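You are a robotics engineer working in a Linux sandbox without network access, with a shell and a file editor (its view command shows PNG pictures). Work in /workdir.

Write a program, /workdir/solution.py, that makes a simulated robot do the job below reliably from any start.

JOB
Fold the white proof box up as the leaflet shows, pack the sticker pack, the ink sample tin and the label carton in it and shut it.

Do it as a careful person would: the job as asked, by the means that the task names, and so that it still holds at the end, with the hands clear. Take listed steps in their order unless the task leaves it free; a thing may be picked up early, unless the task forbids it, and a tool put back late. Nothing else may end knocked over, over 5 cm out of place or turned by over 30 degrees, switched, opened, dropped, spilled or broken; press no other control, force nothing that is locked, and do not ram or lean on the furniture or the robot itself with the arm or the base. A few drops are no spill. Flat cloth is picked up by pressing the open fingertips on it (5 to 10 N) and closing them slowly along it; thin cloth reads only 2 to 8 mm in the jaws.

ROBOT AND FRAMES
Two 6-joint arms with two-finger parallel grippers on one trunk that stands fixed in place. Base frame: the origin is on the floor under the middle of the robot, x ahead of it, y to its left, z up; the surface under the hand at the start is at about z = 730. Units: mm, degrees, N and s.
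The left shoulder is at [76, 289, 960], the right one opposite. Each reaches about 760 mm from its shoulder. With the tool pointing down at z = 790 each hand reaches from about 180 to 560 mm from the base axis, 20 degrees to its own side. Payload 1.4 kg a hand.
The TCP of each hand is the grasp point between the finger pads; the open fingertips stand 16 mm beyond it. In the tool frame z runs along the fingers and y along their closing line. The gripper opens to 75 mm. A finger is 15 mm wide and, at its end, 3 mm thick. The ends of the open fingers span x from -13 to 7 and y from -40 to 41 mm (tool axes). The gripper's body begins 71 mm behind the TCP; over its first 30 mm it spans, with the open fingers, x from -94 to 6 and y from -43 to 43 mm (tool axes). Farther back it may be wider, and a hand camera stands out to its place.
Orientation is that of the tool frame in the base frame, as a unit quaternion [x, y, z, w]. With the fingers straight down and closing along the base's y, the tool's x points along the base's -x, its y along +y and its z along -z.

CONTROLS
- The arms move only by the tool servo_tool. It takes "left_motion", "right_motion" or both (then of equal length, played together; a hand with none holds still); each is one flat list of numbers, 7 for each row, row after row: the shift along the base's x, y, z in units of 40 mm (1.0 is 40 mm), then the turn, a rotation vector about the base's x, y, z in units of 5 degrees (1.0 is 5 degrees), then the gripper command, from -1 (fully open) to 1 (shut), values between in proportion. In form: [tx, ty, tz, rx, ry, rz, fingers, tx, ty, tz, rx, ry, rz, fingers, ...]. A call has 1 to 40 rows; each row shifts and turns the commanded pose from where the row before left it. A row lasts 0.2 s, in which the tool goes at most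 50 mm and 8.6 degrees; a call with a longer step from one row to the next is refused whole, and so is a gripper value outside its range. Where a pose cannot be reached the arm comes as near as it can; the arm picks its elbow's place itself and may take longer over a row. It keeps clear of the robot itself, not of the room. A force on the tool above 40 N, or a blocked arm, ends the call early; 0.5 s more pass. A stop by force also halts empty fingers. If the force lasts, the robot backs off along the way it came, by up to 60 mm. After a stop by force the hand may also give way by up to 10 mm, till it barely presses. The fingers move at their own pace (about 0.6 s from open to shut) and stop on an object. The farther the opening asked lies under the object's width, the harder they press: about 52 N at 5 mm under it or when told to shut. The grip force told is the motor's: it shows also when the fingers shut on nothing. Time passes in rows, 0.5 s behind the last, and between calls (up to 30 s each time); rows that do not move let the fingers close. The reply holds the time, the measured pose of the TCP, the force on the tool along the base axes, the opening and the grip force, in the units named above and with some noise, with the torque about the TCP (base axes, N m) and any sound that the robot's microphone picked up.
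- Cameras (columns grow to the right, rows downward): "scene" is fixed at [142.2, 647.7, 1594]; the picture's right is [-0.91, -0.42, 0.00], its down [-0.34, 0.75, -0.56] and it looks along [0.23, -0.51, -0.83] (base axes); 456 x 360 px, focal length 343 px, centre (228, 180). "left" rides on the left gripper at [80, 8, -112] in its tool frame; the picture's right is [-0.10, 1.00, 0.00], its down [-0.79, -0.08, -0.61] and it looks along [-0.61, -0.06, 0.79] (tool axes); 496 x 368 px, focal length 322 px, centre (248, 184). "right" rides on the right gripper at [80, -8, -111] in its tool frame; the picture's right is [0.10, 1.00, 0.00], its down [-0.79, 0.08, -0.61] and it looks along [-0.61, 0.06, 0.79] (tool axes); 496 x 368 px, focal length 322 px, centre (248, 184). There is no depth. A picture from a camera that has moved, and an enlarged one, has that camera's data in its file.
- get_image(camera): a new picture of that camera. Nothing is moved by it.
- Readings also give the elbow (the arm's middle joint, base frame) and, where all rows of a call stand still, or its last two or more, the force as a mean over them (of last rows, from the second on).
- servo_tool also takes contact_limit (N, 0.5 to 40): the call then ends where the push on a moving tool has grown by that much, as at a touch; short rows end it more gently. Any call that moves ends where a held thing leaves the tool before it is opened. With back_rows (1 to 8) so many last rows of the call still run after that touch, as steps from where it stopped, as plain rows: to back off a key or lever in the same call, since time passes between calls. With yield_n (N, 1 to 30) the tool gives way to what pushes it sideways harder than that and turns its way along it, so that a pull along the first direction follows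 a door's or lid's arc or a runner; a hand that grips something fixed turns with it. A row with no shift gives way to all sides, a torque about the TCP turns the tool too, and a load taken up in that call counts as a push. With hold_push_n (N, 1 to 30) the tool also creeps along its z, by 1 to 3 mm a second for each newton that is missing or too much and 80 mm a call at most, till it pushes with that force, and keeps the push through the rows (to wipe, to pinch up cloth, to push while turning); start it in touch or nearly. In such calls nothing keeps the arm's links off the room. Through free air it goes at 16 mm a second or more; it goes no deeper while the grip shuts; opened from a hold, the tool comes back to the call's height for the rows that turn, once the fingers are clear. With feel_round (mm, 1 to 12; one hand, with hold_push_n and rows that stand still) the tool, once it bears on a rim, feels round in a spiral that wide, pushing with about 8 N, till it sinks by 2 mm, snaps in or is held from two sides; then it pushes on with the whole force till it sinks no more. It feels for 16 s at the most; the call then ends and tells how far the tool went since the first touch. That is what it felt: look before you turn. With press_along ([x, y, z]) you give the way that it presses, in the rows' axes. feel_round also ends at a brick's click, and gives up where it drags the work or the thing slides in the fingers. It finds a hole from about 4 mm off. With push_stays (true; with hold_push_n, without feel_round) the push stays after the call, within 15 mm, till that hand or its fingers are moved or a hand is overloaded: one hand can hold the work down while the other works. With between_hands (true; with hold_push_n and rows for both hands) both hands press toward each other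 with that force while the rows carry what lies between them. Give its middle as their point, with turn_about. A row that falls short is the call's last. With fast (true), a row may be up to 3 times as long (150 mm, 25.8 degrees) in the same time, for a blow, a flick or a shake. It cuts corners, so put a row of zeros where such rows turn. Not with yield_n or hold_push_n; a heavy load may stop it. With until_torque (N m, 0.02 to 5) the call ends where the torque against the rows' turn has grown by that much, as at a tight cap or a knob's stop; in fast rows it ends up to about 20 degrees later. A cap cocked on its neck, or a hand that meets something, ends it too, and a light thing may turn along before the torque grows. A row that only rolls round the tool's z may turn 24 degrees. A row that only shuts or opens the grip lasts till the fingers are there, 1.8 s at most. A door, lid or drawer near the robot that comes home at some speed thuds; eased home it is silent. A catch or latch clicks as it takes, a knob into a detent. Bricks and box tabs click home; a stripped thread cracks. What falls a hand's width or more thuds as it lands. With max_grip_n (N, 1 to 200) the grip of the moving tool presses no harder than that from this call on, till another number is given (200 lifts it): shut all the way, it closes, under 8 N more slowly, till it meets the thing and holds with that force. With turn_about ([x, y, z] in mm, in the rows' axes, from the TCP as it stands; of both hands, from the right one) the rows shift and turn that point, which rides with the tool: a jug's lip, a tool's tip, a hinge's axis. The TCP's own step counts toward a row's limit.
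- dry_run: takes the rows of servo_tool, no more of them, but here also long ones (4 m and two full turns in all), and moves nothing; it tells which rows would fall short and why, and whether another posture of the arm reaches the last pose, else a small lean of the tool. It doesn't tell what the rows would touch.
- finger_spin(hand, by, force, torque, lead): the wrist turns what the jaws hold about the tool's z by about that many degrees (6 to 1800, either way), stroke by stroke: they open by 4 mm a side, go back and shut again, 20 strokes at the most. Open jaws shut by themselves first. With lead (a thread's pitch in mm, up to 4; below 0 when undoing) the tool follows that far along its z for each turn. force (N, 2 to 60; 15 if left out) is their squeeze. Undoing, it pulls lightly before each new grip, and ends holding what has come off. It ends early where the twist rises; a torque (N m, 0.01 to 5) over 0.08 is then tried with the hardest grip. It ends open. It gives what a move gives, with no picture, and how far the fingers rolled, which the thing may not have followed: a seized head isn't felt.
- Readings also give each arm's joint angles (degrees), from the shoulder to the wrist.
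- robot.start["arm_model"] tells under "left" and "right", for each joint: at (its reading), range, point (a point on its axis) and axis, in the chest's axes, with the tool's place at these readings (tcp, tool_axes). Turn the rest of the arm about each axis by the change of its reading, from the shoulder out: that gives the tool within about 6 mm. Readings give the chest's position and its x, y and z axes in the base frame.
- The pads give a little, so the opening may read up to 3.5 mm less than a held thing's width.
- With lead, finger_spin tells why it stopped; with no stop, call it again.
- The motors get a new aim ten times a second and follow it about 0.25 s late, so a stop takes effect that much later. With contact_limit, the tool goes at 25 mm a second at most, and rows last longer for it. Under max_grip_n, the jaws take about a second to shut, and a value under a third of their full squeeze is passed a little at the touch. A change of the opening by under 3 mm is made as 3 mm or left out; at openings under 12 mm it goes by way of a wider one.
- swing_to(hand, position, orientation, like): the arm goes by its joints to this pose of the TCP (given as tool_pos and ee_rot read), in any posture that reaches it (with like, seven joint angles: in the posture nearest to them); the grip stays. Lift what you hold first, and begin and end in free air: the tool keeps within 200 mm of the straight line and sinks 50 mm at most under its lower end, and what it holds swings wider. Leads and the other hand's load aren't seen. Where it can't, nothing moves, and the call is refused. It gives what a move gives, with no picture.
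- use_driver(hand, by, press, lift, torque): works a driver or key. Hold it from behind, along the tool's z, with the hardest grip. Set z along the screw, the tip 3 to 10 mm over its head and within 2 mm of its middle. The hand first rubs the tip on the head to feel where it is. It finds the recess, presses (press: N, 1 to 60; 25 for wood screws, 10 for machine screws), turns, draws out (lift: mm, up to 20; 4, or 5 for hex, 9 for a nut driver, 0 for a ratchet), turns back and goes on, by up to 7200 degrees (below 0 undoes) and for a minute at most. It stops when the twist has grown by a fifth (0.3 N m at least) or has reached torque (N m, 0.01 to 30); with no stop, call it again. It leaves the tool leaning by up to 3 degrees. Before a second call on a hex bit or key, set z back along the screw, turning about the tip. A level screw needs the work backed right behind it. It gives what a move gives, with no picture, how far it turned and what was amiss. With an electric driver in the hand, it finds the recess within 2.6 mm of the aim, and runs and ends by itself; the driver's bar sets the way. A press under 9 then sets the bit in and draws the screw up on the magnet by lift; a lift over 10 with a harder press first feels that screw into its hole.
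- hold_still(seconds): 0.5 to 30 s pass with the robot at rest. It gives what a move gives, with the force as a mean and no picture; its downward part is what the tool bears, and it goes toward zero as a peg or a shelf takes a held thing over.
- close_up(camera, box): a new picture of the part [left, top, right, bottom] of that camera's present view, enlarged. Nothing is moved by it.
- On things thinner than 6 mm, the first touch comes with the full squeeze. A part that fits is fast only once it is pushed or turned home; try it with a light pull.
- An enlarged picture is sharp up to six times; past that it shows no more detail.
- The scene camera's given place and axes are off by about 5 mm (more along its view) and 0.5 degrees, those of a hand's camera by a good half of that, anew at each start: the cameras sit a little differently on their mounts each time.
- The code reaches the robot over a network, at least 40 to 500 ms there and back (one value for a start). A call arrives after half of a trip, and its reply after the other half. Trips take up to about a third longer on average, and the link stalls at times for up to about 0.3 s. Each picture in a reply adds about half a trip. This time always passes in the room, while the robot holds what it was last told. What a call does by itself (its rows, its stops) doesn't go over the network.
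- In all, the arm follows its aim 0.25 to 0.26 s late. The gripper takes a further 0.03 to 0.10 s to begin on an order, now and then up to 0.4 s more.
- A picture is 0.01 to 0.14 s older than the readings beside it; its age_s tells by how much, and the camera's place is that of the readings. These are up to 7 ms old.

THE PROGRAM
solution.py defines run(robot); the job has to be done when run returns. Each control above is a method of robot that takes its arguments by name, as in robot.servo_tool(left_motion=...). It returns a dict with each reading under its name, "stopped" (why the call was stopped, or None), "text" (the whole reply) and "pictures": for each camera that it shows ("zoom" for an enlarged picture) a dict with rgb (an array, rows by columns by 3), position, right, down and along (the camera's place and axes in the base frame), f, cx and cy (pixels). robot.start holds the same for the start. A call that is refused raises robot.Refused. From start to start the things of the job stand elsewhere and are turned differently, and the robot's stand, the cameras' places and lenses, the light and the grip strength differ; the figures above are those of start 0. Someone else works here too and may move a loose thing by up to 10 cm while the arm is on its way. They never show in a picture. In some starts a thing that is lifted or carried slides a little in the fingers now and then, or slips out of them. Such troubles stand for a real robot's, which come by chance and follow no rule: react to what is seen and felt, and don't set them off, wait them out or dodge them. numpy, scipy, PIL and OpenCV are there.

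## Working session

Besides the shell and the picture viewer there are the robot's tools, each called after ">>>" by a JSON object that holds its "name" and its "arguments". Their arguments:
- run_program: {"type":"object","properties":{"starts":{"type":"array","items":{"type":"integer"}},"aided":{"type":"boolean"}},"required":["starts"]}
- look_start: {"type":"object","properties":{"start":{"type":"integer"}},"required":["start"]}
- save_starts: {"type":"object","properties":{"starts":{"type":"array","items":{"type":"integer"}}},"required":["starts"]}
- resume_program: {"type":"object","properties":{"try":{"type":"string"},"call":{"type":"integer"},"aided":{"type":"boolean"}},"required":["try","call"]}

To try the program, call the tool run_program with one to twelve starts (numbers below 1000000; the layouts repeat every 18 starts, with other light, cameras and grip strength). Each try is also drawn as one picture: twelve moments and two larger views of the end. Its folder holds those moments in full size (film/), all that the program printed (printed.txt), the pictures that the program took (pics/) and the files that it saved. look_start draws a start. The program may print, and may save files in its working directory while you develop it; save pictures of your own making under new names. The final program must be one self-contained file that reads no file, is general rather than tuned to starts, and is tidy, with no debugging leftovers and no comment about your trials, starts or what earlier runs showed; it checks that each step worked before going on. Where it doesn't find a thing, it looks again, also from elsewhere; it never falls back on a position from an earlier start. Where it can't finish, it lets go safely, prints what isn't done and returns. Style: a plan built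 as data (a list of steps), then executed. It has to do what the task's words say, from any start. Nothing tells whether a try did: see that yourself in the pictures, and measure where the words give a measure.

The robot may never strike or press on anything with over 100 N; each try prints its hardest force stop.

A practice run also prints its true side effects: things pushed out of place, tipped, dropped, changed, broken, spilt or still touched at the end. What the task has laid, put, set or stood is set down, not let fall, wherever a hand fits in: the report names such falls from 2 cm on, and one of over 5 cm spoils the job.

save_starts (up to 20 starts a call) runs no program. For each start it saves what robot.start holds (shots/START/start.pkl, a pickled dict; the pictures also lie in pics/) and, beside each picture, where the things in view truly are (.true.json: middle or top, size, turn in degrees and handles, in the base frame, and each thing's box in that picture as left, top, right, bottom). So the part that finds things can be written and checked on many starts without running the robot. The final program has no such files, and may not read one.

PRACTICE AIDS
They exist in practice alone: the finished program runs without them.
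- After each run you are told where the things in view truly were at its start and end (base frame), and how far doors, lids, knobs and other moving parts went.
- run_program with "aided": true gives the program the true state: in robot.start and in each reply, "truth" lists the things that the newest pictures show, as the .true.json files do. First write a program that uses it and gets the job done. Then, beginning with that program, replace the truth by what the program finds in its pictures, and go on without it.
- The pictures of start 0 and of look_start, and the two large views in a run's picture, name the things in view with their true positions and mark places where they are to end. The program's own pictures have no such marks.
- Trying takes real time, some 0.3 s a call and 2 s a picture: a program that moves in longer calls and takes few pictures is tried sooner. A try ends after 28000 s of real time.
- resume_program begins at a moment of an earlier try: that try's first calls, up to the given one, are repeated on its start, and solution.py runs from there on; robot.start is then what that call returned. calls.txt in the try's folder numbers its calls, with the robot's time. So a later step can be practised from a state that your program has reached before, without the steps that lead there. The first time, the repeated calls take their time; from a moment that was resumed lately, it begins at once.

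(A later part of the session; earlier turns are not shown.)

>>> {"name": "run_program", "arguments": {"starts": [9,11,13,15,16,17], "aided": true}}

```text
start 9: the program ran to its end; ended at 1180 s after 646 calls; force stops 1, the hardest at 40 N; side effects: none; picture: runs/077_start9/film.png
truly, at the start (base frame, mm): white proof box middle [474.0, 153.0, 731.0], turned -15.0 degrees; sticker pack middle [500.0, -378.0, 749.0], turned 29.0 degrees; white proof box inside top [475.0, 154.0, 733.0], turned -15.0 degrees; ink sample tin middle [466.0, -297.0, 753.0], turned 26.0 degrees; label carton middle [419.0, -220.0, 752.0], turned 22.0 degrees; white proof box left front ear middle [333.0, 74.0, 731.0], turned to -0.0 degrees (shut 90.0, open 0.0); white proof box inner wall middle [432.0, -10.0, 731.0], turned to -0.0 degrees (shut 90.0, open 0.0); white proof box wall top middle [439.0, 17.0, 731.0], turned to -0.0 degrees (shut 90.0, open 0.0); white proof box left side middle [362.0, 182.0, 731.0], turned to 0.0 degrees (shut 90.0, open 0.0); white proof box front wall middle [446.0, 45.0, 731.0], turned to -0.0 degrees (shut 90.0, open 0.0); proofs board middle [460.0, -294.0, 737.0], turned 26.0 degrees; white proof box left back ear middle [390.0, 290.0, 731.0], turned to 0.0 degrees (shut 90.0, open 0.0); white proof box right front ear middle [559.0, 14.0, 731.0], turned to -0.0 degrees (shut 90.0, open 0.0); white proof box back wall middle [503.0, 261.0, 731.0], turned to -0.0 degrees (shut 90.0, open 0.0); white proof box right side middle [587.0, 123.0, 731.0], turned to 0.0 degrees (shut 90.0, open 0.0)
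truly, at the end (base frame, mm): white proof box middle [413.0, 277.0, 732.0], turned -22.0 degrees; sticker pack middle [500.0, -378.0, 749.0], turned 29.0 degrees; white proof box inside top [414.0, 278.0, 733.0], turned -22.0 degrees; ink sample tin middle [466.0, -297.0, 753.0], turned 26.0 degrees; label carton middle [419.0, -220.0, 752.0], turned 22.0 degrees; white proof box left side middle [322.0, 313.0, 756.0], turned to 73.4 degrees (shut 90.0, open 0.0); white proof box back wall middle [455.0, 381.0, 732.0], turned to 0.0 degrees (shut 90.0, open 0.0); proofs board middle [460.0, -294.0, 737.0], turned 26.0 degrees; white proof box lid middle [494.0, 480.0, 732.0], turned to -0.0 degrees (shut 90.0, open 0.0); white proof box front wall middle [372.0, 173.0, 732.0], turned to 0.0 degrees (shut 90.0, open 0.0); white proof box right side middle [500.0, 243.0, 757.0], turned to 85.9 degrees (shut 90.0, open 0.0); white proof box right back ear middle [545.0, 344.0, 756.0], turned to -9.4 degrees (shut 90.0, open 0.0); white proof box inner wall middle [352.0, 121.0, 732.0], turned to -0.0 degrees (shut 90.0, open 0.0); white proof box right front ear middle [463.0, 137.0, 756.0], turned to -9.2 degrees (shut 90.0, open 0.0); white proof box lid flap middle [531.0, 575.0, 732.0], turned to 0.0 degrees (shut 90.0, open 0.0); white proof box right lid wing middle [594.0, 444.0, 732.0], turned to 0.1 degrees (shut 90.0, open 0.0)
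truly, parts that move: white proof box left front ear turns from 90 (shut) to 0 (open) degrees: -0 at the start, -0 to -0 on the way, -0 at the end; white proof box inner wall turns from 90 (shut) to 0 (open) degrees: -0 at the start, -0 to -0 on the way, -0 at the end; white proof box wall top turns from 90 (shut) to 0 (open) degrees: -0 at the start, -0 to -0 on the way, -0 at the end; white proof box left side turns from 90 (shut) to 0 (open) degrees: 0 at the start, 0 to 124.7 on the way, 73.4 at the end; white proof box front wall turns from 90 (shut) to 0 (open) degrees: -0 at the start, -0 to 0.1 on the way, 0 at the end; white proof box left back ear turns from 90 (shut) to 0 (open) degrees: 0 at the start, 0 to 0.1 on the way, 0.1 at the end; white proof box right front ear turns from 90 (shut) to 0 (open) degrees: -0 at the start, -21.7 to -0 on the way, -9.2 at the end; white proof box back wall turns from 90 (shut) to 0 (open) degrees: -0 at the start, -0.2 to 2.6 on the way, 0 at the end

start 11: the program ran to its end; ended at 1504 s after 807 calls; force stops 1, the hardest at 40 N; side effects: none; picture: runs/077_start11/film.png
truly, at the start (base frame, mm): white proof box middle [343.0, 19.0, 731.0], turned 6.0 degrees; sticker pack middle [423.0, -231.0, 749.0], turned -158.0 degrees; white proof box inside top [343.0, 20.0, 733.0], turned 6.0 degrees; ink sample tin middle [447.0, -316.0, 753.0], turned -161.0 degrees; label carton middle [485.0, -399.0, 752.0], turned -165.0 degrees; white proof box left side middle [227.0, 6.0, 731.0], turned to 0.0 degrees (shut 90.0, open 0.0); white proof box left front ear middle [239.0, -105.0, 731.0], turned to -0.0 degrees (shut 90.0, open 0.0); white proof box front wall middle [354.0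, -93.0, 731.0], turned to -0.0 degrees (shut 90.0, open 0.0); proofs board middle [453.0, -320.0, 737.0], turned -161.0 degrees; white proof box wall top middle [357.0, -121.0, 731.0], turned to -0.0 degrees (shut 90.0, open 0.0); white proof box left back ear middle [216.0, 117.0, 731.0], turned to 0.0 degrees (shut 90.0, open 0.0); white proof box back wall middle [331.0, 130.0, 731.0], turned to -0.0 degrees (shut 90.0, open 0.0); white proof box inner wall middle [360.0, -149.0, 731.0], turned to -0.0 degrees (shut 90.0, open 0.0); white proof box right side middle [459.0, 31.0, 731.0], turned to 0.0 degrees (shut 90.0, open 0.0); white proof box right front ear middle [470.0, -81.0, 731.0], turned to -0.0 degrees (shut 90.0, open 0.0); white proof box right back ear middle [447.0, 141.0, 731.0], turned to 0.0 degrees (shut 90.0, open 0.0)
truly, at the end (base frame, mm): white proof box middle [429.0, 165.0, 732.0], turned -9.0 degrees; sticker pack middle [423.0, -231.0, 749.0], turned -158.0 degrees; white proof box inside top [429.0, 166.0, 733.0], turned -9.0 degrees; ink sample tin middle [447.0, -316.0, 753.0], turned -161.0 degrees; label carton middle [485.0, -399.0, 752.0], turned -165.0 degrees; white proof box left front ear middle [349.0, 89.0, 760.0], turned to 80.4 degrees (shut 90.0, open 0.0); white proof box right front ear middle [480.0, 61.0, 759.0], turned to 68.6 degrees (shut 90.0, open 0.0); white proof box front wall middle [411.0, 54.0, 732.0], turned to -0.0 degrees (shut 90.0, open 0.0); white proof box left side middle [335.0, 180.0, 756.0], turned to 82.5 degrees (shut 90.0, open 0.0); white proof box wall top middle [406.0, 26.0, 732.0], turned to 0.3 degrees (shut 90.0, open 0.0); white proof box right side middle [522.0, 149.0, 757.0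], turned to 84.0 degrees (shut 90.0, open 0.0); white proof box inner wall middle [401.0, -1.0, 732.0], turned to -0.2 degrees (shut 90.0, open 0.0); white proof box left back ear middle [377.0, 262.0, 760.0], turned to 81.9 degrees (shut 90.0, open 0.0); white proof box back wall middle [447.0, 275.0, 732.0], turned to -0.0 degrees (shut 90.0, open 0.0); proofs board middle [453.0, -320.0, 737.0], turned -161.0 degrees; white proof box lid middle [465.0, 380.0, 731.0], turned to 0.0 degrees (shut 90.0, open 0.0)
truly, parts that move: white proof box left side turns from 90 (shut) to 0 (open) degrees: 0 at the start, 0 to 138.6 on the way, 82.5 at the end; white proof box left front ear turns from 90 (shut) to 0 (open) degrees: -0 at the start, -6 to 142.3 on the way, 80.4 at the end; white proof box front wall turns from 90 (shut) to 0 (open) degrees: -0 at the start, -4.5 to 0.2 on the way, -0 at the end; white proof box wall top turns from 90 (shut) to 0 (open) degrees: -0 at the start, -0.1 to 1.3 on the way, 0.3 at the end; white proof box left back ear turns from 90 (shut) to 0 (open) degrees: 0 at the start, -6.1 to 142.5 on the way, 81.9 at the end; white proof box back wall turns from 90 (shut) to 0 (open) degrees: -0 at the start, -0.6 to 0.4 on the way, -0 at the end; white proof box inner wall turns from 90 (shut) to 0 (open) degrees: -0 at the start, -0.2 to 2.2 on the way, -0.2 at the end; white proof box right side turns from 90 (shut) to 0 (open) degrees: 0 at the start, 0 to 141.1 on the way, 84 at the end

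start 13: the program ran to its end; ended at 759 s after 443 calls; force stops 0; side effects: none; picture: runs/077_start13/film.png
truly, at the start (base frame, mm): white proof box middle [362.0, 59.0, 731.0], turned -11.0 degrees; sticker pack middle [306.0, -268.0, 749.0], turned -82.0 degrees; white proof box inside top [362.0, 61.0, 733.0], turned -11.0 degrees; ink sample tin middle [394.0, -265.0, 753.0], turned -85.0 degrees; label carton middle [483.0, -249.0, 752.0], turned -89.0 degrees; white proof box left side middle [247.0, 81.0, 731.0], turned to 0.0 degrees (shut 90.0, open 0.0); proofs board middle [398.0, -260.0, 737.0], turned -85.0 degrees; white proof box left front ear middle [226.0, -29.0, 731.0], turned to -0.0 degrees (shut 90.0, open 0.0); white proof box front wall middle [340.0, -51.0, 731.0], turned to -0.0 degrees (shut 90.0, open 0.0); white proof box inner wall middle [330.0, -106.0, 731.0], turned to -0.0 degrees (shut 90.0, open 0.0); white proof box wall top middle [335.0, -79.0, 731.0], turned to -0.0 degrees (shut 90.0, open 0.0); white proof box left back ear middle [269.0, 190.0, 731.0], turned to 0.0 degrees (shut 90.0, open 0.0); white proof box back wall middle [383.0, 169.0, 731.0], turned to -0.0 degrees (shut 90.0, open 0.0); white proof box right side middle [476.0, 37.0, 731.0], turned to 0.0 degrees (shut 90.0, open 0.0); white proof box right front ear middle [455.0, -74.0, 731.0], turned to -0.0 degrees (shut 90.0, open 0.0); white proof box right back ear middle [497.0, 146.0, 731.0], turned to 0.0 degrees (shut 90.0, open 0.0)
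truly, at the end (base frame, mm): white proof box middle [333.0, 143.0, 732.0], turned -8.0 degrees; sticker pack middle [306.0, -268.0, 749.0], turned -82.0 degrees; white proof box inside top [334.0, 144.0, 733.0], turned -8.0 degrees; ink sample tin middle [394.0, -265.0, 753.0], turned -85.0 degrees; label carton middle [483.0, -249.0, 752.0], turned -89.0 degrees; white proof box right back ear middle [464.0, 237.0, 735.0], turned to 0.5 degrees (shut 90.0, open 0.0); white proof box right side middle [449.0, 126.0, 735.0], turned to 6.9 degrees (shut 90.0, open 0.0); white proof box back wall middle [349.0, 253.0, 732.0], turned to 0.0 degrees (shut 90.0, open 0.0); white proof box right lid wing middle [470.0, 347.0, 732.0], turned to 0.2 degrees (shut 90.0, open 0.0); white proof box right front ear middle [433.0, 15.0, 735.0], turned to 0.2 degrees (shut 90.0, open 0.0); proofs board middle [398.0, -260.0, 737.0], turned -85.0 degrees; white proof box lid middle [364.0, 359.0, 731.0], turned to -0.0 degrees (shut 90.0, open 0.0); white proof box front wall middle [318.0, 32.0, 732.0], turned to 0.0 degrees (shut 90.0, open 0.0); white proof box wall top middle [314.0, 4.0, 732.0], turned to -0.0 degrees (shut 90.0, open 0.0); white proof box left back ear middle [234.0, 269.0, 732.0], turned to 0.0 degrees (shut 90.0, open 0.0); white proof box left side middle [218.0, 159.0, 732.0], turned to 0.1 degrees (shut 90.0, open 0.0)
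truly, parts that move: white proof box left side turns from 90 (shut) to 0 (open) degrees: 0 at the start, 0 to 0.1 on the way, 0.1 at the end; white proof box left front ear turns from 90 (shut) to 0 (open) degrees: -0 at the start, -0 to -0 on the way, 0 at the end; white proof box front wall turns from 90 (shut) to 0 (open) degrees: -0 at the start, -0 to 0.1 on the way, 0 at the end; white proof box inner wall turns from 90 (shut) to 0 (open) degrees: -0 at the start, -0 to -0 on the way, -0 at the end; white proof box wall top turns from 90 (shut) to 0 (open) degrees: -0 at the start, -0 to -0 on the way, -0 at the end; white proof box left back ear turns from 90 (shut) to 0 (open) degrees: 0 at the start, 0 to 0 on the way, 0 at the end; white proof box back wall turns from 90 (shut) to 0 (open) degrees: -0 at the start, -0 to 0.5 on the way, 0 at the end; white proof box right side turns from 90 (shut) to 0 (open) degrees: 0 at the start, 0 to 8.5 on the way, 6.9 at the end

start 15: the program ran to its end; ended at 895 s after 452 calls; force stops 0; side effects: none; picture: runs/077_start15/film.png
truly, at the start (base frame, mm): white proof box middle [302.0, 73.0, 731.0], turned -21.0 degrees; sticker pack middle [386.0, -317.0, 749.0], turned -71.0 degrees; white proof box inside top [302.0, 74.0, 733.0], turned -21.0 degrees; ink sample tin middle [472.0, -298.0, 753.0], turned -74.0 degrees; label carton middle [556.0, -265.0, 752.0], turned -78.0 degrees; white proof box front wall middle [261.0, -32.0, 731.0], turned to -0.0 degrees (shut 90.0, open 0.0); white proof box wall top middle [251.0, -58.0, 731.0], turned to -0.0 degrees (shut 90.0, open 0.0); white proof box inner wall middle [241.0, -84.0, 731.0], turned to -0.0 degrees (shut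 90.0, open 0.0); white proof box right front ear middle [370.0, -74.0, 731.0], turned to -0.0 degrees (shut 90.0, open 0.0); white proof box right side middle [410.0, 31.0, 731.0], turned to 0.0 degrees (shut 90.0, open 0.0); white proof box left side middle [193.0, 115.0, 731.0], turned to 0.0 degrees (shut 90.0, open 0.0); proofs board middle [476.0, -292.0, 737.0], turned -74.0 degrees; white proof box back wall middle [342.0, 177.0, 731.0], turned to -0.0 degrees (shut 90.0, open 0.0); white proof box right back ear middle [450.0, 135.0, 731.0], turned to 0.0 degrees (shut 90.0, open 0.0); white proof box left back ear middle [233.0, 218.0, 731.0], turned to 0.0 degrees (shut 90.0, open 0.0); white proof box lid middle [380.0, 276.0, 731.0], turned to 0.0 degrees (shut 90.0, open 0.0)
truly, at the end (base frame, mm): white proof box middle [321.0, 123.0, 732.0], turned -13.0 degrees; sticker pack middle [386.0, -317.0, 749.0], turned -71.0 degrees; white proof box inside top [322.0, 124.0, 733.0], turned -13.0 degrees; ink sample tin middle [472.0, -298.0, 753.0], turned -74.0 degrees; label carton middle [556.0, -265.0, 752.0], turned -78.0 degrees; white proof box right back ear middle [459.0, 205.0, 732.0], turned to 0.6 degrees (shut 90.0, open 0.0); white proof box back wall middle [346.0, 232.0, 732.0], turned to 0.0 degrees (shut 90.0, open 0.0); white proof box right side middle [435.0, 97.0, 732.0], turned to 0.1 degrees (shut 90.0, open 0.0); white proof box right lid wing middle [474.0, 315.0, 732.0], turned to 0.0 degrees (shut 90.0, open 0.0); white proof box lid middle [369.0, 336.0, 732.0], turned to -0.0 degrees (shut 90.0, open 0.0); box leaflet middle [653.0, 184.0, 863.0], turned -107.0 degrees; white proof box right front ear middle [410.0, -13.0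, 732.0], turned to 0.1 degrees (shut 90.0, open 0.0); white proof box left back ear middle [232.0, 257.0, 732.0], turned to 0.0 degrees (shut 90.0, open 0.0); white proof box front wall middle [297.0, 14.0, 732.0], turned to 0.0 degrees (shut 90.0, open 0.0); white proof box left side middle [208.0, 148.0, 732.0], turned to 0.0 degrees (shut 90.0, open 0.0); proofs board middle [476.0, -292.0, 737.0], turned -74.0 degrees
truly, parts that move: white proof box front wall turns from 90 (shut) to 0 (open) degrees: -0 at the start, -0 to 0.1 on the way, 0 at the end; white proof box wall top turns from 90 (shut) to 0 (open) degrees: -0 at the start, -0 to -0 on the way, -0 at the end; white proof box inner wall turns from 90 (shut) to 0 (open) degrees: -0 at the start, -0 to -0 on the way, -0 at the end; white proof box right front ear turns from 90 (shut) to 0 (open) degrees: -0 at the start, -0 to 0.1 on the way, 0.1 at the end; white proof box right side turns from 90 (shut) to 0 (open) degrees: 0 at the start, -0.1 to 1.1 on the way, 0.1 at the end; white proof box left side turns from 90 (shut) to 0 (open) degrees: 0 at the start, 0 to 0.1 on the way, 0 at the end; white proof box back wall turns from 90 (shut) to 0 (open) degrees: -0 at the start, -0 to -0 on the way, 0 at the end; white proof box right back ear turns from 90 (shut) to 0 (open) degrees: 0 at the start, 0 to 0.6 on the way, 0.6 at the end

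start 16: the program ran to its end; ended at 1037 s after 533 calls; force stops 0; side effects: none; picture: runs/077_start16/film.png
truly, at the start (base frame, mm): white proof box middle [454.0, 100.0, 731.0], turned -12.0 degrees; sticker pack middle [530.0, -173.0, 749.0], turned -135.0 degrees; white proof box inside top [454.0, 102.0, 733.0], turned -12.0 degrees; ink sample tin middle [585.0, -242.0, 753.0], turned -138.0 degrees; label carton middle [651.0, -303.0, 752.0], turned -142.0 degrees; white proof box left side middle [339.0, 123.0, 731.0], turned to 0.0 degrees (shut 90.0, open 0.0); white proof box left front ear middle [317.0, 13.0, 731.0], turned to -0.0 degrees (shut 90.0, open 0.0); white proof box left back ear middle [362.0, 232.0, 731.0], turned to 0.0 degrees (shut 90.0, open 0.0); white proof box inner wall middle [420.0, -65.0, 731.0], turned to -0.0 degrees (shut 90.0, open 0.0); white proof box front wall middle [431.0, -9.0, 731.0], turned to -0.0 degrees (shut 90.0, open 0.0); white proof box wall top middle [425.0, -37.0, 731.0], turned to -0.0 degrees (shut 90.0, open 0.0); white proof box back wall middle [476.0, 210.0, 731.0], turned to -0.0 degrees (shut 90.0, open 0.0); white proof box left lid wing middle [394.0, 338.0, 731.0], turned to 0.0 degrees (shut 90.0, open 0.0); white proof box right side middle [568.0, 77.0, 731.0], turned to 0.0 degrees (shut 90.0, open 0.0); proofs board middle [592.0, -242.0, 737.0], turned -138.0 degrees; white proof box right front ear middle [545.0, -34.0, 731.0], turned to -0.0 degrees (shut 90.0, open 0.0)
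truly, at the end (base frame, mm): white proof box middle [384.0, 269.0, 732.0], turned -24.0 degrees; sticker pack middle [530.0, -173.0, 749.0], turned -135.0 degrees; white proof box inside top [384.0, 270.0, 733.0], turned -24.0 degrees; ink sample tin middle [585.0, -242.0, 753.0], turned -138.0 degrees; label carton middle [651.0, -303.0, 752.0], turned -142.0 degrees; white proof box left side middle [296.0, 307.0, 756.0], turned to 80.7 degrees (shut 90.0, open 0.0); white proof box left front ear middle [251.0, 204.0, 756.0], turned to -1.2 degrees (shut 90.0, open 0.0); white proof box back wall middle [428.0, 371.0, 732.0], turned to 0.0 degrees (shut 90.0, open 0.0); white proof box left lid wing middle [375.0, 515.0, 732.0], turned to 0.3 degrees (shut 90.0, open 0.0); white proof box front wall middle [339.0, 166.0, 732.0], turned to 0.0 degrees (shut 90.0, open 0.0); white proof box right side middle [472.0, 230.0, 756.0], turned to 79.5 degrees (shut 90.0, open 0.0); white proof box lid middle [471.0, 469.0, 731.0], turned to -0.0 degrees (shut 90.0, open 0.0); white proof box wall top middle [328.0, 140.0, 732.0], turned to -0.0 degrees (shut 90.0, open 0.0); white proof box right back ear middle [517.0, 332.0, 756.0], turned to -1.2 degrees (shut 90.0, open 0.0); white proof box inner wall middle [317.0, 115.0, 732.0], turned to 0.0 degrees (shut 90.0, open 0.0); white proof box right front ear middle [427.0, 127.0, 756.0], turned to -1.2 degrees (shut 90.0, open 0.0)
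truly, parts that move: white proof box left side turns from 90 (shut) to 0 (open) degrees: 0 at the start, -0.1 to 135.7 on the way, 80.7 at the end; white proof box left front ear turns from 90 (shut) to 0 (open) degrees: -0 at the start, -2.5 to 0.1 on the way, -1.2 at the end; white proof box left back ear turns from 90 (shut) to 0 (open) degrees: 0 at the start, -2.5 to 0.3 on the way, -1.2 at the end; white proof box inner wall turns from 90 (shut) to 0 (open) degrees: -0 at the start, -0 to -0 on the way, 0 at the end; white proof box front wall turns from 90 (shut) to 0 (open) degrees: -0 at the start, -0 to 0.1 on the way, 0 at the end; white proof box wall top turns from 90 (shut) to 0 (open) degrees: -0 at the start, -0 to -0 on the way, -0 at the end; white proof box back wall turns from 90 (shut) to 0 (open) degrees: -0 at the start, -0.1 to -0 on the way, 0 at the end; white proof box left lid wing turns from 90 (shut) to 0 (open) degrees: 0 at the start, 0 to 0.3 on the way, 0.3 at the end

start 17: the program ran to its end; ended at 736 s after 431 calls; force stops 0; side effects: none; picture: runs/077_start17/film.png
truly, at the start (base frame, mm): white proof box middle [283.0, 120.0, 731.0], turned -15.0 degrees; sticker pack middle [351.0, -342.0, 749.0], turned 24.0 degrees; white proof box inside top [284.0, 121.0, 733.0], turned -15.0 degrees; ink sample tin middle [324.0, -258.0, 753.0], turned 21.0 degrees; label carton middle [283.0, -177.0, 752.0], turned 17.0 degrees; white proof box front wall middle [255.0, 11.0, 731.0], turned to -0.0 degrees (shut 90.0, open 0.0); white proof box wall top middle [248.0, -16.0, 731.0], turned to -0.0 degrees (shut 90.0, open 0.0); white proof box inner wall middle [241.0, -43.0, 731.0], turned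 to -0.0 degrees (shut 90.0, open 0.0); proofs board middle [318.0, -255.0, 737.0], turned 21.0 degrees; white proof box right front ear middle [368.0, -19.0, 731.0], turned to -0.0 degrees (shut 90.0, open 0.0); white proof box right side middle [396.0, 90.0, 731.0], turned to 0.0 degrees (shut 90.0, open 0.0); white proof box left side middle [170.0, 149.0, 731.0], turned to -0.0 degrees (shut 90.0, open 0.0); white proof box back wall middle [311.0, 228.0, 731.0], turned to -0.0 degrees (shut 90.0, open 0.0); white proof box right back ear middle [424.0, 198.0, 731.0], turned to 0.0 degrees (shut 90.0, open 0.0); white proof box left back ear middle [199.0, 256.0, 731.0], turned to 0.0 degrees (shut 90.0, open 0.0); white proof box lid middle [338.0, 331.0, 731.0], turned to 0.0 degrees (shut 90.0, open 0.0)
truly, at the end (base frame, mm): white proof box middle [302.0, 186.0, 731.0], turned -8.0 degrees; sticker pack middle [351.0, -342.0, 749.0], turned 24.0 degrees; white proof box inside top [303.0, 187.0, 733.0], turned -8.0 degrees; ink sample tin middle [324.0, -258.0, 753.0], turned 21.0 degrees; label carton middle [283.0, -177.0, 752.0], turned 17.0 degrees; white proof box right side middle [409.0, 171.0, 751.0], turned to 51.1 degrees (shut 90.0, open 0.0); white proof box right back ear middle [424.0, 281.0, 751.0], turned to 0.5 degrees (shut 90.0, open 0.0); white proof box back wall middle [318.0, 296.0, 732.0], turned to 0.1 degrees (shut 90.0, open 0.0); white proof box right front ear middle [393.0, 59.0, 751.0], turned to 0.2 degrees (shut 90.0, open 0.0); proofs board middle [318.0, -255.0, 737.0], turned 21.0 degrees; white proof box front wall middle [287.0, 75.0, 732.0], turned to 0.0 degrees (shut 90.0, open 0.0); white proof box right lid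 wing middle [439.0, 390.0, 732.0], turned to 0.2 degrees (shut 90.0, open 0.0); white proof box lid middle [333.0, 402.0, 732.0], turned to -0.1 degrees (shut 90.0, open 0.0); white proof box left side middle [187.0, 202.0, 732.0], turned to 0.5 degrees (shut 90.0, open 0.0); white proof box left back ear middle [203.0, 312.0, 732.0], turned to 0.2 degrees (shut 90.0, open 0.0); white proof box wall top middle [283.0, 47.0, 732.0], turned to -0.0 degrees (shut 90.0, open 0.0)
truly, parts that move: white proof box front wall turns from 90 (shut) to 0 (open) degrees: -0 at the start, -0 to 0.3 on the way, 0 at the end; white proof box wall top turns from 90 (shut) to 0 (open) degrees: -0 at the start, -0 to -0 on the way, -0 at the end; white proof box inner wall turns from 90 (shut) to 0 (open) degrees: -0 at the start, -0 to -0 on the way, -0 at the end; white proof box right front ear turns from 90 (shut) to 0 (open) degrees: -0 at the start, -0 to 0.2 on the way, 0.2 at the end; white proof box right side turns from 90 (shut) to 0 (open) degrees: 0 at the start, 0 to 108 on the way, 51.1 at the end; white proof box left side turns from 90 (shut) to 0 (open) degrees: -0 at the start, -0 to 0.5 on the way, 0.5 at the end; white proof box back wall turns from 90 (shut) to 0 (open) degrees: -0 at the start, -0 to 0.4 on the way, 0.1 at the end; white proof box right back ear turns from 90 (shut) to 0 (open) degrees: 0 at the start, 0 to 0.5 on the way, 0.5 at the end
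```

```bash
cd /workdir; cat > dev/l.sh <<'E'
#!/bin/bash
# l.sh RUN STARTS...  short logs
r=$1; shift
for s in "$@"; do echo "=== $s"; grep -v "^    \|^  File\|^Traceback\|^$\|^~\|^\^" /workdir/runs/${r}_start$s/log.txt | sed 's/ hand out of reach, approached as far as the arm can//; s/; the commanded pose is now the measured one//; s/ (the readings are from after the stop)//; s/ p\([0-9]*\)-\([0-9]*\) t[0-9]*/ p\2/; s/  */ /g' | cut -c1-${W:-170} | tail -${N:-60}; done
E
chmod +x dev/l.sh; dev/l.sh 077 13 15 17
```

```text
=== 13
blank [352.1 57.1 -11.1] [361.8 59. -11. ] edge 191.5 pics 28
 p28 [352.2 57.2 -11.1] e[0. 0. 0.] s0.98
== 118 t155 0 find the blank and map the table
 route ['ratchet', 'roll', 'lay'] [352.2 57.2 -11.1] -> [340. 100. -11.1] 1s
 slide[0,0] p29 [337.7 90.9 -12.3] e[-0.8 0.3 0. ] s0.97
 !! 133 ratchet<fold_up stopped in row 8 (left hand): the arm was blocked (hand on something outside)
 ratchet[0,-1,52] p31 [331.6 96. -12.5] e[-0.9 1.7 0.3] s0.98 RS=5(6)
 ratchet[40,-1,52] p33 [320. 99.3 -11.8] e[-0.6 1.4 0.2] s0.98
 ratchet[0,1,46] p35 [305.3 108.2 -13.7] e[-0.6 1. 0.2] s0.98
 route ['ratchet', 'roll', 'lay'] [305.3 108.2 -13.7] -> [340. 100. -13.7] 1s
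 slide[0,0] p36 [331.3 100.8 -12. ] e[-0.3 0.4 0.1] s0.97
 ratchet[40,-1,52] p38 [321.2 104.3 -11.5] e[-0.6 1.3 0.2] s0.98
 ratchet[0,1,46] p40 [306.2 114.3 -13.7] e[-0.6 0.9 0.3] s0.97
 route ['ratchet', 'roll', 'lay'] [306.2 114.3 -13.7] -> [340. 120. -13.7] 0s
 slide[0,0] p41 [334.1 116.3 -12.2] e[-1.3 1. -0.1] s0.97
 ratchet[40,-1,52] p43 [318.7 121.7 -11.7] e[-0.9 1.8 0.3] s0.98
 ratchet[0,1,46] p45 [316.3 122.7 -12.1] e[-0.2 1.2 0.3] s0.98
 ratchet[20,1,46] p47 [303.3 128.5 -13.2] e[-1. 1. 0.2] s0.98
 route ['ratchet', 'roll', 'lay'] [303.3 128.5 -13.2] -> [340. 120. -13.2] 1s
 slide[0,0] p48 [330.3 122.9 -11.4] e[-0.4 0.3 -0. ] s0.97
 ratchet[40,-1,52] p50 [314.3 128.2 -11. ] e[-0.9 1.8 0.2] s0.98
 ratchet[0,-1,46] p52 [298.4 132.4 -10.6] e[-1. 1. 0.1] s0.98
 route ['ratchet', 'roll', 'lay'] [298.4 132.4 -10.6] -> [340. 140. -10.6] 0s
 slide[0,0] p53 [327.3 136.3 -8.8] e[-1.7 0.7 0. ] s0.97
 ratchet[0,1,46] p55 [321.2 139.6 -9.6] e[-0.9 1.4 0.1] s0.96
 ratchet[0,1,46] p57 [315.9 141.9 -10.1] e[-1.4 1.5 0.1] s0.97
 ratchet[0,-1,46] p59 [306.7 144.2 -9.9] e[-0.9 0.9 0.1] s0.98 RS=7(8)
 route ['ratchet', 'roll', 'lay'] [306.7 144.2 -9.9] -> [340. 140. -9.9] 0s
 slide[0,0] p60 [336.1 138.9 -8.5] e[-1.1 0.7 0. ] s0.98
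 ratchet[40,-1,52] p62 [322.9 142.7 -8. ] e[-1.1 1.7 0.1] s0.98
prog.Trouble: the right side does not stay up
end 443 t759
=== 15
blank [297.6 73.2 -21.2] [301.6 72.9 -21.1] edge 146.5 pics 26
 p26 [297.3 73.8 -21.3] e[0. 0. 0.] s0.97
== 112 t184 0 find the blank and map the table
 !! 120 ratchet<fold_up stopped in row 8 (left hand): the arm was blocked (hand on something outside)
 ratchet[20,-1,46] p28 [292.5 77.8 -20.8] e[-0.4 0.9 0.4] s0.97
 route ['ratchet', 'roll', 'lay'] [292.5 77.8 -20.8] -> [320. 80. -20.8] 0s
 slide[0,0] p29 [316.5 76.3 -19.6] e[-0.7 0.5 0.2] s0.97
 ratchet[40,-1,52] p31 [304.7 82.2 -19.4] e[-0.4 1.1 0.3] s0.97
 ratchet[0,-1,46] p33 [293. 88.5 -19.9] e[-0.1 0.6 0.4] s0.97
 route ['ratchet', 'roll', 'lay'] [293. 88.5 -19.9] -> [320. 80. -19.9] 0s
 slide[0,0] p34 [313.9 80.8 -18.7] e[0. 0.5 0.2] s0.97
 ratchet[40,-1,52] p36 [302.8 85.2 -18.4] e[-0.5 0.4 0.4] s0.97
 ratchet[0,-1,46] p38 [291.9 91.7 -18.5] e[-0.6 0.6 0.4] s0.97
 route ['ratchet', 'roll', 'lay'] [291.9 91.7 -18.5] -> [320. 100. -18.5] 0s
 slide[0,0] p39 [312.2 97.4 -17.5] e[-0.1 0.6 0.2] s0.97
 ratchet[0,-1,46] p41 [301.5 102.8 -17.6] e[-0.7 1. 0.4] s0.96
 route ['ratchet', 'roll', 'lay'] [301.5 102.8 -17.6] -> [320. 100. -17.6] 0s
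 slide[0,0] p42 [319.7 97.6 -16.5] e[ 0. -0.1 0.2] s0.98
 ratchet[40,-1,52] p44 [307.5 102.8 -16.2] e[-1.1 1.2 0.3] s0.97
 ratchet[0,-1,46] p46 [297.9 107.7 -16.4] e[-0. 0.8 0.3] s0.96
 route ['ratchet', 'roll', 'lay'] [297.9 107.7 -16.4] -> [320. 80. -16.4] 0s
 slide[0,0] p47 [317.8 87.5 -15. ] e[0.6 0.4 0.3] s0.97
 ratchet[20,1,46] p49 [310.8 89.7 -15.2] e[-0.8 0.8 0.4] s0.97
 ratchet[0,-1,46] p51 [303.2 93.8 -15.2] e[-0.1 1.2 0.4] s0.97
 route ['ratchet', 'roll', 'lay'] [303.2 93.8 -15.2] -> [340. 120. -15.2] 1s
 slide[0,0] p52 [328.3 112.7 -14.1] e[-0.4 0.9 0.2] s0.97
 ratchet[40,-1,52] p54 [317.1 116.7 -13.8] e[-0.7 0.9 0.4] s0.97
 ratchet[20,1,46] p56 [314.3 117.9 -14. ] e[-0.7 0.9 0.4] s0.98
 ratchet[0,-1,46] p58 [304.9 122.6 -14.2] e[-0.9 0.9 0.4] s0.97
 route ['ratchet', 'roll', 'lay'] [304.9 122.6 -14.2] -> [340. 120. -14.2] 1s
 slide[0,0] p59 [327.4 120.9 -12.8] e[-0.3 0.3 0.2] s0.96
 ratchet[40,-1,52] p61 [316.6 124.7 -12.5] e[-0.4 1. 0.4] s0.97
prog.Trouble: the right side does not stay up
end 452 t895
=== 17
blank [289.4 117.6 -14.9] [283.2 119.6 -14.6] edge 157.0 pics 27
 p27 [287.4 117.5 -15.1] e[0. 0. 0.] s0.97
== 116 t158 0 find the blank and map the table
 route ['ratchet', 'roll', 'lay'] [287.4 117.5 -15.1] -> [340. 160. -15.1] 1s
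 slide[0,0] p28 [324.7 146.6 -13.2] e[-0.1 0.6 0.3] s0.96
 !! 133 ratchet<fold_up stopped in row 8 (left hand): the arm was blocked (hand on something outside)
 ratchet[40,-1,52] p30 [318.6 148.1 -13. ] e[0.5 0.3 0.6] s0.95 RS=5(6)
 !! 152 ratchet<fold_up stopped in row 8 (left hand): the arm was blocked (hand on something outside)
 ratchet[0,-1,46] p32 [307.9 153.4 -13.1] e[0.8 0.7 0.5] s0.96
 route ['ratchet', 'roll', 'lay'] [307.9 153.4 -13.1] -> [340. 160. -13.1] 0s
 slide[0,0] p33 [331.2 157.1 -11.6] e[0.1 0.1 0.4] s0.96
 !! 181 ratchet<fold_up stopped in row 8 (left hand): the arm was blocked (hand on something outside)
 ratchet[40,-1,52] p35 [314.6 161.4 -11.5] e[1. 0.1 0.3] s0.97
 route ['ratchet', 'roll', 'lay'] [314.6 161.4 -11.5] -> [340. 160. -11.5] 0s
 slide[0,0] p36 [332.3 160.6 -10.1] e[0.3 0.7 0.3] s0.96
 !! 210 ratchet<fold_up stopped in row 8 (left hand): the arm was blocked (hand on something outside)
 ratchet[40,-1,52] p38 [318.7 163.2 -10.2] e[0.6 0.2 0.3] s0.97
 !! 229 ratchet<fold_up stopped in row 8 (left hand): the arm was blocked (hand on something outside)
 ratchet[0,-1,46] p40 [306.1 168.5 -10.4] e[0.8 0.4 0.5] s0.96
 route ['ratchet', 'roll', 'lay'] [306.1 168.5 -10.4] -> [340. 160. -10.4] 0s
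 slide[0,0] p41 [335.1 161. -8.9] e[-0.3 1.3 0.3] s0.96
 !! 259 ratchet<fold_up stopped in row 8 (left hand): the arm was blocked (hand on something outside)
 ratchet[40,-1,52] p43 [320.2 163.4 -8.9] e[0.2 0. 0.4] s0.96
 ratchet[0,1,46] p45 [306.1 170.1 -10.7] e[ 0.4 -0. 0.5] s0.95
 route ['ratchet', 'roll', 'lay'] [306.1 170.1 -10.7] -> [340. 180. -10.7] 0s
 slide[0,0] p46 [327.9 177.7 -9.2] e[-0.3 0.8 0.3] s0.97
 ratchet[0,1,46] p48 [312.2 187. -11.7] e[1. 1.3 0.4] s0.95
 route ['ratchet', 'roll', 'lay'] [312.2 187. -11.7] -> [340. 180. -11.7] 0s
 slide[0,0] p49 [331. 181.4 -10.2] e[ 0.6 -0.2 0.3] s0.97
 !! 336 ratchet<fold_up stopped in row 8 (left hand): the arm was blocked (hand on something outside)
 ratchet[40,-1,52] p51 [318.7 184.1 -10.7] e[0.5 0.1 0.2] s0.96
 !! 355 ratchet<fold_up stopped in row 5 (left hand): the held thing left the tool
 ratchet[0,-1,46] p53 [306. 186.8 -10.3] e[ 0.6 -0.2 0.3] s0.95
 route ['ratchet', 'roll', 'lay'] [306. 186.8 -10.3] -> [340. 180. -10.3] 0s
 slide[0,0] p54 [327.7 182.2 -8.3] e[0.1 0.5 0.3] s0.97
 ratchet[0,1,46] p56 [323.3 183.4 -8.8] e[0.6 1. 0.5] s0.95 RS=20(22)
 ratchet[0,1,46] p58 [321.2 183.4 -9.2] e[1.4 0.6 0.4] s0.87 RS=42(39)
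 !! 421 ratchet<fold_up stopped in row 8 (left hand): the arm was blocked (hand on something outside)
 ratchet[20,-1,46] p60 [306.5 184. -8.3] e[-0.2 0.3 0.2] s0.71 RS=49(51)
 route ['roll', 'lay'] [306.5 184. -8.3] -> [340. 180. -7.5] 1s
 why bring<fold_up [ 1. -25. -1. -20.] ik,room,trunk,other [-34.3 -3. 9.6 185.6] [0 2 3 0]
prog.OutOfReach: the left hand does not reach
end 431 t736
```

```bash
cd /workdir; dev/l.sh 077 9 11 16
```

```text
=== 9
blank [477.6 150.3 -14.6] [474.5 152.9 -14.7] edge 304.0 pics 28
 p28 [477.2 149.6 -14.8] e[0. 0. 0.] s0.98
== 119 t152 0 find the blank and map the table
 route ['ratchet', 'roll', 'lay'] [477.2 149.6 -14.8] -> [380. 280. -14.8] 5s
 slide[0,0] p29 [416.9 238.9 -19.8] e[-1.1 1.9 0.3] s0.96
 route ['ratchet', 'roll', 'lay'] [416.9 238.9 -19.8] -> [380. 280. -19.8] 2s
 slide[0,0] p30 [386.4 269.6 -22. ] e[-0.4 1.4 0.4] s0.98
 !! 146 ratchet<fold_up stopped in row 8 (left hand): the arm was blocked (hand on something outside)
 ratchet[0,-1,52] p32 [384.6 270.1 -22.3] e[0. 0.3 0.3] s0.98 RS=5(6)
 ratchet[0,-1,52] p34 [372.9 275.7 -23.8] e[-0.2 0.1 0.4] s0.98 RS=9(9)
 ratchet[0,-1,52] p36 [359.6 284.4 -24.4] e[0.5 0. 0.3] s0.97
 ratchet[0,-1,52] p38 [346.7 293. -24.9] e[0.7 0. 0.3] s0.95
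 ratchet[0,-1,52] p40 [334.8 301. -25.6] e[ 1.2 -0.1 0.3] s0.94
 !! 241 ratchet<fold_up stopped in row 4 (left hand): the held thing left the tool
 ratchet[0,-1,52] p42 [326.9 305.3 -25.2] e[0.9 0.2 0.4] s0.94
 ratchet[0,-1,52] p44 [317.1 310.1 -25. ] e[1. 0. 0.2] s0.94 RS=29(30)
 ratchet[20,-1,52] p46 [307.2 315.7 -25.4] e[-0.5 1. -0. ] s0.85 RS=56(59)
 roll[40,-1,146] p48 [317.4 316.6 -25.7] e[0.6 0.4 0.2] s0.75 RS=87(87) RFE=-2(-9) RBE=-0(-9)
== 306 t501 1 stand the right side up
 route ['ratchet', 'roll', 'lay'] [317.4 316.6 -25.7] -> [400. 280. -22.5] 1s
 carry[1,0,1,0] p49 [392.1 283.4 -22. ] e[-0.4 0.7 0.4] s0.81 RFE=-6(-9) RBE=-1(-9)
 ratchet[-40,1,40] p51 [393. 279.8 -22.7] e[-1.2 -2.1 -0.1] s0.84 LS=9(8) RBE=-0(-9)
 !! 344 ratchet<fold_up stopped in row 6 (left hand): the force on the tool passed its limit at 40 N
 ratchet[-40,1,40] p53 [398.5 280.9 -22.5] e[-0.2 0.6 0.1] s0.94 RBE=-1(-9)
 ratchet[-20,1,40] p55 [409.7 278. -22.9] e[-0.4 1.2 0.1] s0.93 LS=21(20) RBE=-1(-9)
 ratchet[20,-1,46] p57 [426.6 275.4 -22.6] e[-0.5 1.8 0.3] s0.90 LS=24(24) RBE=-2(-9)
 route ['ratchet', 'roll', 'lay'] [426.6 275.4 -22.6] -> [400. 280. -22.5] 1s
 carry[1,0,1,0] p58 [425.9 274.2 -22.7] e[-1.2 0.6 0.3] s0.91 RBE=-1(-9)
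 route ['ratchet', 'roll', 'lay'] [425.9 274.2 -22.7] -> [400. 280. -22.5] 1s
 carry[1,0,1,0] p59 [417.2 276.9 -23.5] e[-1.2 0.3 0.2] s0.90 RBE=-0(-9)
 ratchet[40,1,40] p61 [423.7 272.4 -24.4] e[-2. -1.5 0.1] s0.82 LS=36(35) RBE=-1(-9)
 route ['ratchet', 'roll', 'lay'] [423.7 272.4 -24.4] -> [400. 280. -22.5] 1s
 carry[1,0,1,0] p62 [423.9 274.6 -24.2] e[-1.8 0.8 0.3] s0.91 RBE=-1(-9)
 route ['ratchet', 'roll', 'lay'] [423.9 274.6 -24.2] -> [400. 280. -22.5] 1s
 carry[1,0,1,0] p63 [422.8 274.4 -24.5] e[-1.5 0.8 0.2] s0.92 RBE=-0(-9)
 route ['ratchet', 'roll', 'lay'] [422.8 274.4 -24.5] -> [400. 280. -22.5] 1s
 carry[1,0,1,0] p64 [415. 277.4 -25.1] e[-1.5 0.5 0.3] s0.90 RBE=-1(-9)
 ratchet[40,1,40] p66 [421.8 278.6 -24.9] e[0.1 1.5 0.1] s0.86 LS=56(56) RBE=-1(-9)
 roll[40,1,128] p68 [418.3 276.5 -25.2] e[-0.2 0.7 0.2] s0.90 LS=73(72) RBE=-2(-9)
 lay[40,-1] p70 [421. 276.6 -24.7] e[0.1 1.5 0.3] s0.90 RBE=-3(-9)
 lay[40,-1] p72 [424.7 275.5 -24.2] e[-0.1 1.6 0.2] s0.90 RBE=-3(-9)
 route ['lay'] [424.7 275.5 -24.2] -> [400. 280. -22.5] 0s
 carry[0,0,1,0] p73 [400.6 278. -22.5] e[-0.8 -0.1 0.1] s0.85 RBE=-2(-9)
 lay[0,-1] p75 [403.8 278.9 -22.2] e[-0. 1.5 0.3] s0.89 RBE=-3(-9)
 lay[20,-1] p77 [407.6 277.6 -22. ] e[-0. 1.3 0.3] s0.89 WT=-4(-0) RBE=-3(-9)
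 lay[20,-1] p79 [411. 277.1 -21.7] e[0. 2. 0.2] s0.90 WT=-4(-0) RBE=-3(-9)
 lay[20,-1] p81 [414.9 275.9 -21.5] e[0.4 1.8 0.3] s0.90 WT=-4(-0) RBE=-3(-9)
 lay[20,-1] p83 [416.2 274.7 -21.4] e[-0.1 0.7 0.3] s0.90 FW=4(0) WT=-4(-0) RBE=-3(-9)
prog.Trouble: the left side does not stay up
end 646 t1180
=== 11
blank [329.6 16.3 5.9] [342.8 18.6 5.9] edge 187.0 pics 28
 p28 [329.8 16.1 5.9] e[0. 0. 0.] s0.94
== 118 t166 0 find the blank and map the table
 ratchet[0,1,52] p30 [329.2 17.3 6.2] e[0.7 1.4 0.3] s0.95 RS=6(6)
 ratchet[0,1,52] p32 [326.1 17.3 6.2] e[0.6 1.8 0.4] s0.95 RS=9(8)
 !! 160 ratchet<fold_up stopped in row 4 (left hand): the held thing left the tool
 ratchet[0,1,52] p34 [319.9 16.8 5.8] e[0.5 1.3 0.3] s0.94
 ratchet[-20,1,52] p36 [309.6 17.7 5. ] e[0.3 1.5 0.2] s0.94
 route ['ratchet', 'roll', 'lay'] [309.6 17.7 5. ] -> [340. 60. 5.] 0s
 slide[0,0] p37 [330.6 53.3 6.7] e[-0.9 0.8 0.1] s0.93
 ratchet[0,1,52] p39 [318.3 54.4 6.4] e[0.5 1.9 0.3] s0.92 RS=26(27)
 ratchet[-40,1,52] p41 [308.1 54.9 5.6] e[-2.4 1.4 -0.3] s0.75 RS=45(51)
 route ['ratchet', 'roll', 'lay'] [308.1 54.9 5.6] -> [340. 60. 5.6] 1s
 slide[0,0] p42 [331.8 58.6 8.2] e[-0.9 0.2 0.4] s0.83 RS=46(51)
 ratchet[-20,1,52] p44 [331.5 59.6 8.1] e[-2. 1.1 0.1] s0.77 RS=69(71)
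 !! 275 lay<fold_up stopped in row 21 (left hand): the held thing left the tool
 lay[-40,1] p46 [323.2 58.3 6.8] e[-1.6 0.9 0.2] s0.78 RS=74(76)
 lay[-40,1] p48 [322.1 58.3 6.9] e[-1.3 0.8 0.3] s0.75 RS=79(81)
 !! 308 lay<fold_up stopped in row 9 (left hand): the force on the tool passed its limit at 40 N
 lay[-40,1] p50 [322.6 59.1 6.7] e[-0.3 1.6 0.2] s0.77
 lay[-40,1] p52 [322.6 59.3 6.7] e[-0. 1.4 0.2] s0.81
== 336 t600 1 stand the right side up
 route ['ratchet', 'roll', 'lay'] [322.6 59.3 6.7] -> [380. 60. 15.] 3s
 carry[1,0,1,-20] p53 [378.8 59.4 14.4] e[-1.3 1.3 0.1] s0.89
 ratchet[0,-1,46] p55 [379.5 58.8 14.2] e[-0.3 1.1 0.2] s0.93 LS=5(5)
 ratchet[-40,-1,52] p57 [379.7 58.4 13.9] e[-0.3 0.7 0.1] s0.93
 ratchet[-40,-1,52] p59 [379.6 57.9 13.8] e[-0.5 0.2 0.2] s0.93 LS=8(8)
 ratchet[-40,-1,52] p61 [382.6 58.6 13.5] e[-0.5 0.7 0.2] s0.87 LS=33(34)
 ratchet[-20,-1,46] p63 [380.6 57.2 13.3] e[-0.4 0. 0.1] s0.79 LS=59(59)
 roll[-20,-1,140] p65 [372. 52.7 13.6] e[0.1 0.2 0.2] s0.86 LS=83(82)
== 455 t833 2 stand the left side up
 route ['roll_ear', 'roll_ear', 'roll_ear', 'roll_ear'] [372. 52.7 13.6] -> [400. 140. -7.5] 8s
 carry[0,0,-1,0] p66 [395.2 139.8 -7.4] e[-2.1 0.5 0.2] s0.88
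 roll_ear[-1,0,84] p68 [395.4 140.2 -7.1] e[-0.4 0.5 0.2] s0.83 LBE=81(82)
 roll_ear[-1,0,84] p70 [395.1 140.5 -7. ] e[-0.5 0.5 0.2] s0.85 RBE=82(82)
 roll_ear[1,0,84] p72 [396. 141.8 -7.1] e[-0.7 0.3 0.2] s0.82 LFE=81(80)
 roll_ear[1,0,84] p74 [398.1 140.9 -7.6] e[-0.2 -0.2 0.3] s0.79 RFE=79(79)
== 548 t1061 3 turn the four ears in
 ratchet[-15,-1,37] p76 [403.1 144.4 -7.9] e[-0.7 -0.1 -0.1] s0.76
 ratchet[-15,-1,37] p78 [408.5 148.1 -8.2] e[-0.8 0.1 -0.1] s0.76
 ratchet[-15,-1,37] p80 [411.2 151.7 -9. ] e[-2.6 0.3 0.5] s0.80
 ratchet[-15,-1,37] p82 [411.8 152.2 -8.8] e[-2.4 0.5 0.3] s0.81 RFE=78(76)
 ratchet[-15,-1,37] p84 [411.7 152.9 -8.8] e[-2.5 0.4 0.3] s0.77 IW=-5(-0)
 ratchet[-15,-1,37] p86 [412.2 153.8 -8.8] e[-2.3 0.1 0.3] s0.79 IW=-5(-0)
 ratchet[-15,-1,37] p88 [411.9 152.8 -8.8] e[-2.2 0.4 0.3] s0.80 IW=-4(-0)
 ratchet[-15,-1,37] p90 [412.1 154.1 -8.8] e[-2.1 0.4 0.3] s0.80 IW=-4(-0)
 ratchet[-15,-1,37] p92 [412.4 155.9 -8.9] e[-2.4 0.5 0.5] s0.79
 ratchet[-15,-1,37] p94 [412.8 157.1 -8.9] e[-2.2 0.7 0.4] s0.79 IW=-4(-0)
 ratchet[-15,-1,37] p96 [412.6 157.7 -8.9] e[-2.4 0.2 0.4] s0.79 IW=-4(-0)
 ratchet[-15,-1,37] p98 [412.6 158.4 -8.9] e[-2.4 0.7 0.3] s0.79 IW=-5(-0)
 ratchet[-15,-1,37] p100 [413.2 160.6 -8.9] e[-2.4 0.6 0.6] s0.79 IW=-4(-0)
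 ratchet[-15,-1,37] p102 [413.2 162.5 -9. ] e[-2.5 0.4 0.4] s0.81
recent call last):
prog.Trouble: the inner wall does not stay up
end 807 t1504
=== 16
blank [454.4 96.7 -11.8] [453.7 100.1 -11.5] edge 301.0 pics 28
 p28 [454.5 96. -12. ] e[0. 0. 0.] s0.97
== 119 t164 0 find the blank and map the table
 route ['ratchet', 'roll', 'lay'] [454.5 96. -12. ] -> [380. 260. -12.] 2s
 slide[0,0] p29 [396.1 229.1 -17.6] e[0.4 1.2 0.3] s0.85
 route ['ratchet', 'roll', 'lay'] [396.1 229.1 -17.6] -> [380. 240. -17.6] 0s
 slide[0,0] p30 [381.2 235.3 -18.8] e[-0.1 0.5 0.2] s0.94
 !! 144 ratchet<fold_up stopped in row 8 (left hand): the arm was blocked (hand on something outside)
 ratchet[0,-1,52] p32 [378.3 236.9 -19.2] e[0.2 0.5 0.1] s0.97 RS=5(6)
 ratchet[0,-1,52] p34 [366. 242.9 -20.3] e[1.4 0.5 0.1] s0.96
 ratchet[0,-1,52] p36 [353.7 249.2 -21.3] e[1.7 0.1 0.1] s0.97
 ratchet[0,-1,52] p38 [340. 256.3 -22. ] e[ 1.7 -0.6 0.1] s0.96
 ratchet[0,-1,52] p40 [328.5 262.6 -21.3] e[0.5 0. 0.1] s0.96 RS=33(33)
 ratchet[40,-1,52] p42 [320. 265.6 -20.4] e[ 1.7 -0.3 0.1] s0.80 RS=51(49)
 roll[40,-1,140] p44 [331.1 264.8 -20.8] e[-2.6 0.6 0.1] s0.74 RS=80(84)
 lay[40,-1] p46 [329. 267. -20.5] e[ 0.5 -0.1 0.2] s0.88 RS=84(84)
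== 282 t471 1 stand the right side up
 route ['ratchet', 'roll', 'lay'] [329. 267. -20.5] -> [400. 260. -22.5] 1s
 carry[1,0,1,0] p47 [383.5 262.8 -22.1] e[-0.6 1.5 0.4] s0.86
 !! 299 ratchet<fold_up left: row 6 (row 6: the arm would meet the robot's body; short by 11.0 mm and 2.0 degrees)
 ratchet[-40,-1,52] p49 [385.1 261.8 -22.5] e[0.3 0. 0.1] s0.87 LS=29(28)
 !! 319 ratchet<fold_up left: row 8 (row 8: the arm would meet the robot's body; short by 10.0 mm and 2.0 degrees)
 ratchet[-20,-1,52] p51 [385.4 264.3 -23.9] e[0.5 0.6 0.1] s0.85 LS=33(31)
 !! 337 ratchet<fold_up left: row 9 (row 9: the arm would meet the robot's body; short by 11.0 mm and 2.0 degrees)
 ratchet[-20,-1,52] p53 [389.3 263.5 -24. ] e[1.4 0.1 0.3] s0.87 LS=50(49)
 roll[-20,1,134] p55 [385.1 265.4 -23.8] e[-0.2 0.8 -0.1] s0.90 LS=80(78)
 lay[0,-1] p57 [385.6 265.4 -23.6] e[0.3 0.8 0.2] s0.89
 lay[0,-1] p59 [386.3 265.5 -23.5] e[0.8 0.8 0.3] s0.90
 lay[0,-1] p61 [385.3 266. -23.8] e[0.2 1.2 0.2] s0.86
 lay[0,-1] p63 [385.4 264.9 -23.7] e[0.6 0.2 0.3] s0.89
 lay[0,-1] p65 [385.6 265.3 -23.6] e[0.8 0.5 0.4] s0.88
 lay[0,-1] p67 [385.4 264.9 -23.7] e[0.6 0.1 0.3] s0.89
 lay[0,-1] p69 [385.6 265.2 -23.7] e[0.8 0.5 0.3] s0.89
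 lay[0,-1] p71 [385.2 265.6 -23.8] e[0.4 0.8 0.2] s0.87
 lay[0,-1] p73 [385.8 265.2 -23.8] e[0.8 0.5 0.2] s0.90
 lay[0,-1] p75 [385.8 264.8 -23.8] e[1. 0. 0.1] s0.89
prog.Trouble: the left side does not stay up
end 533 t1037
```

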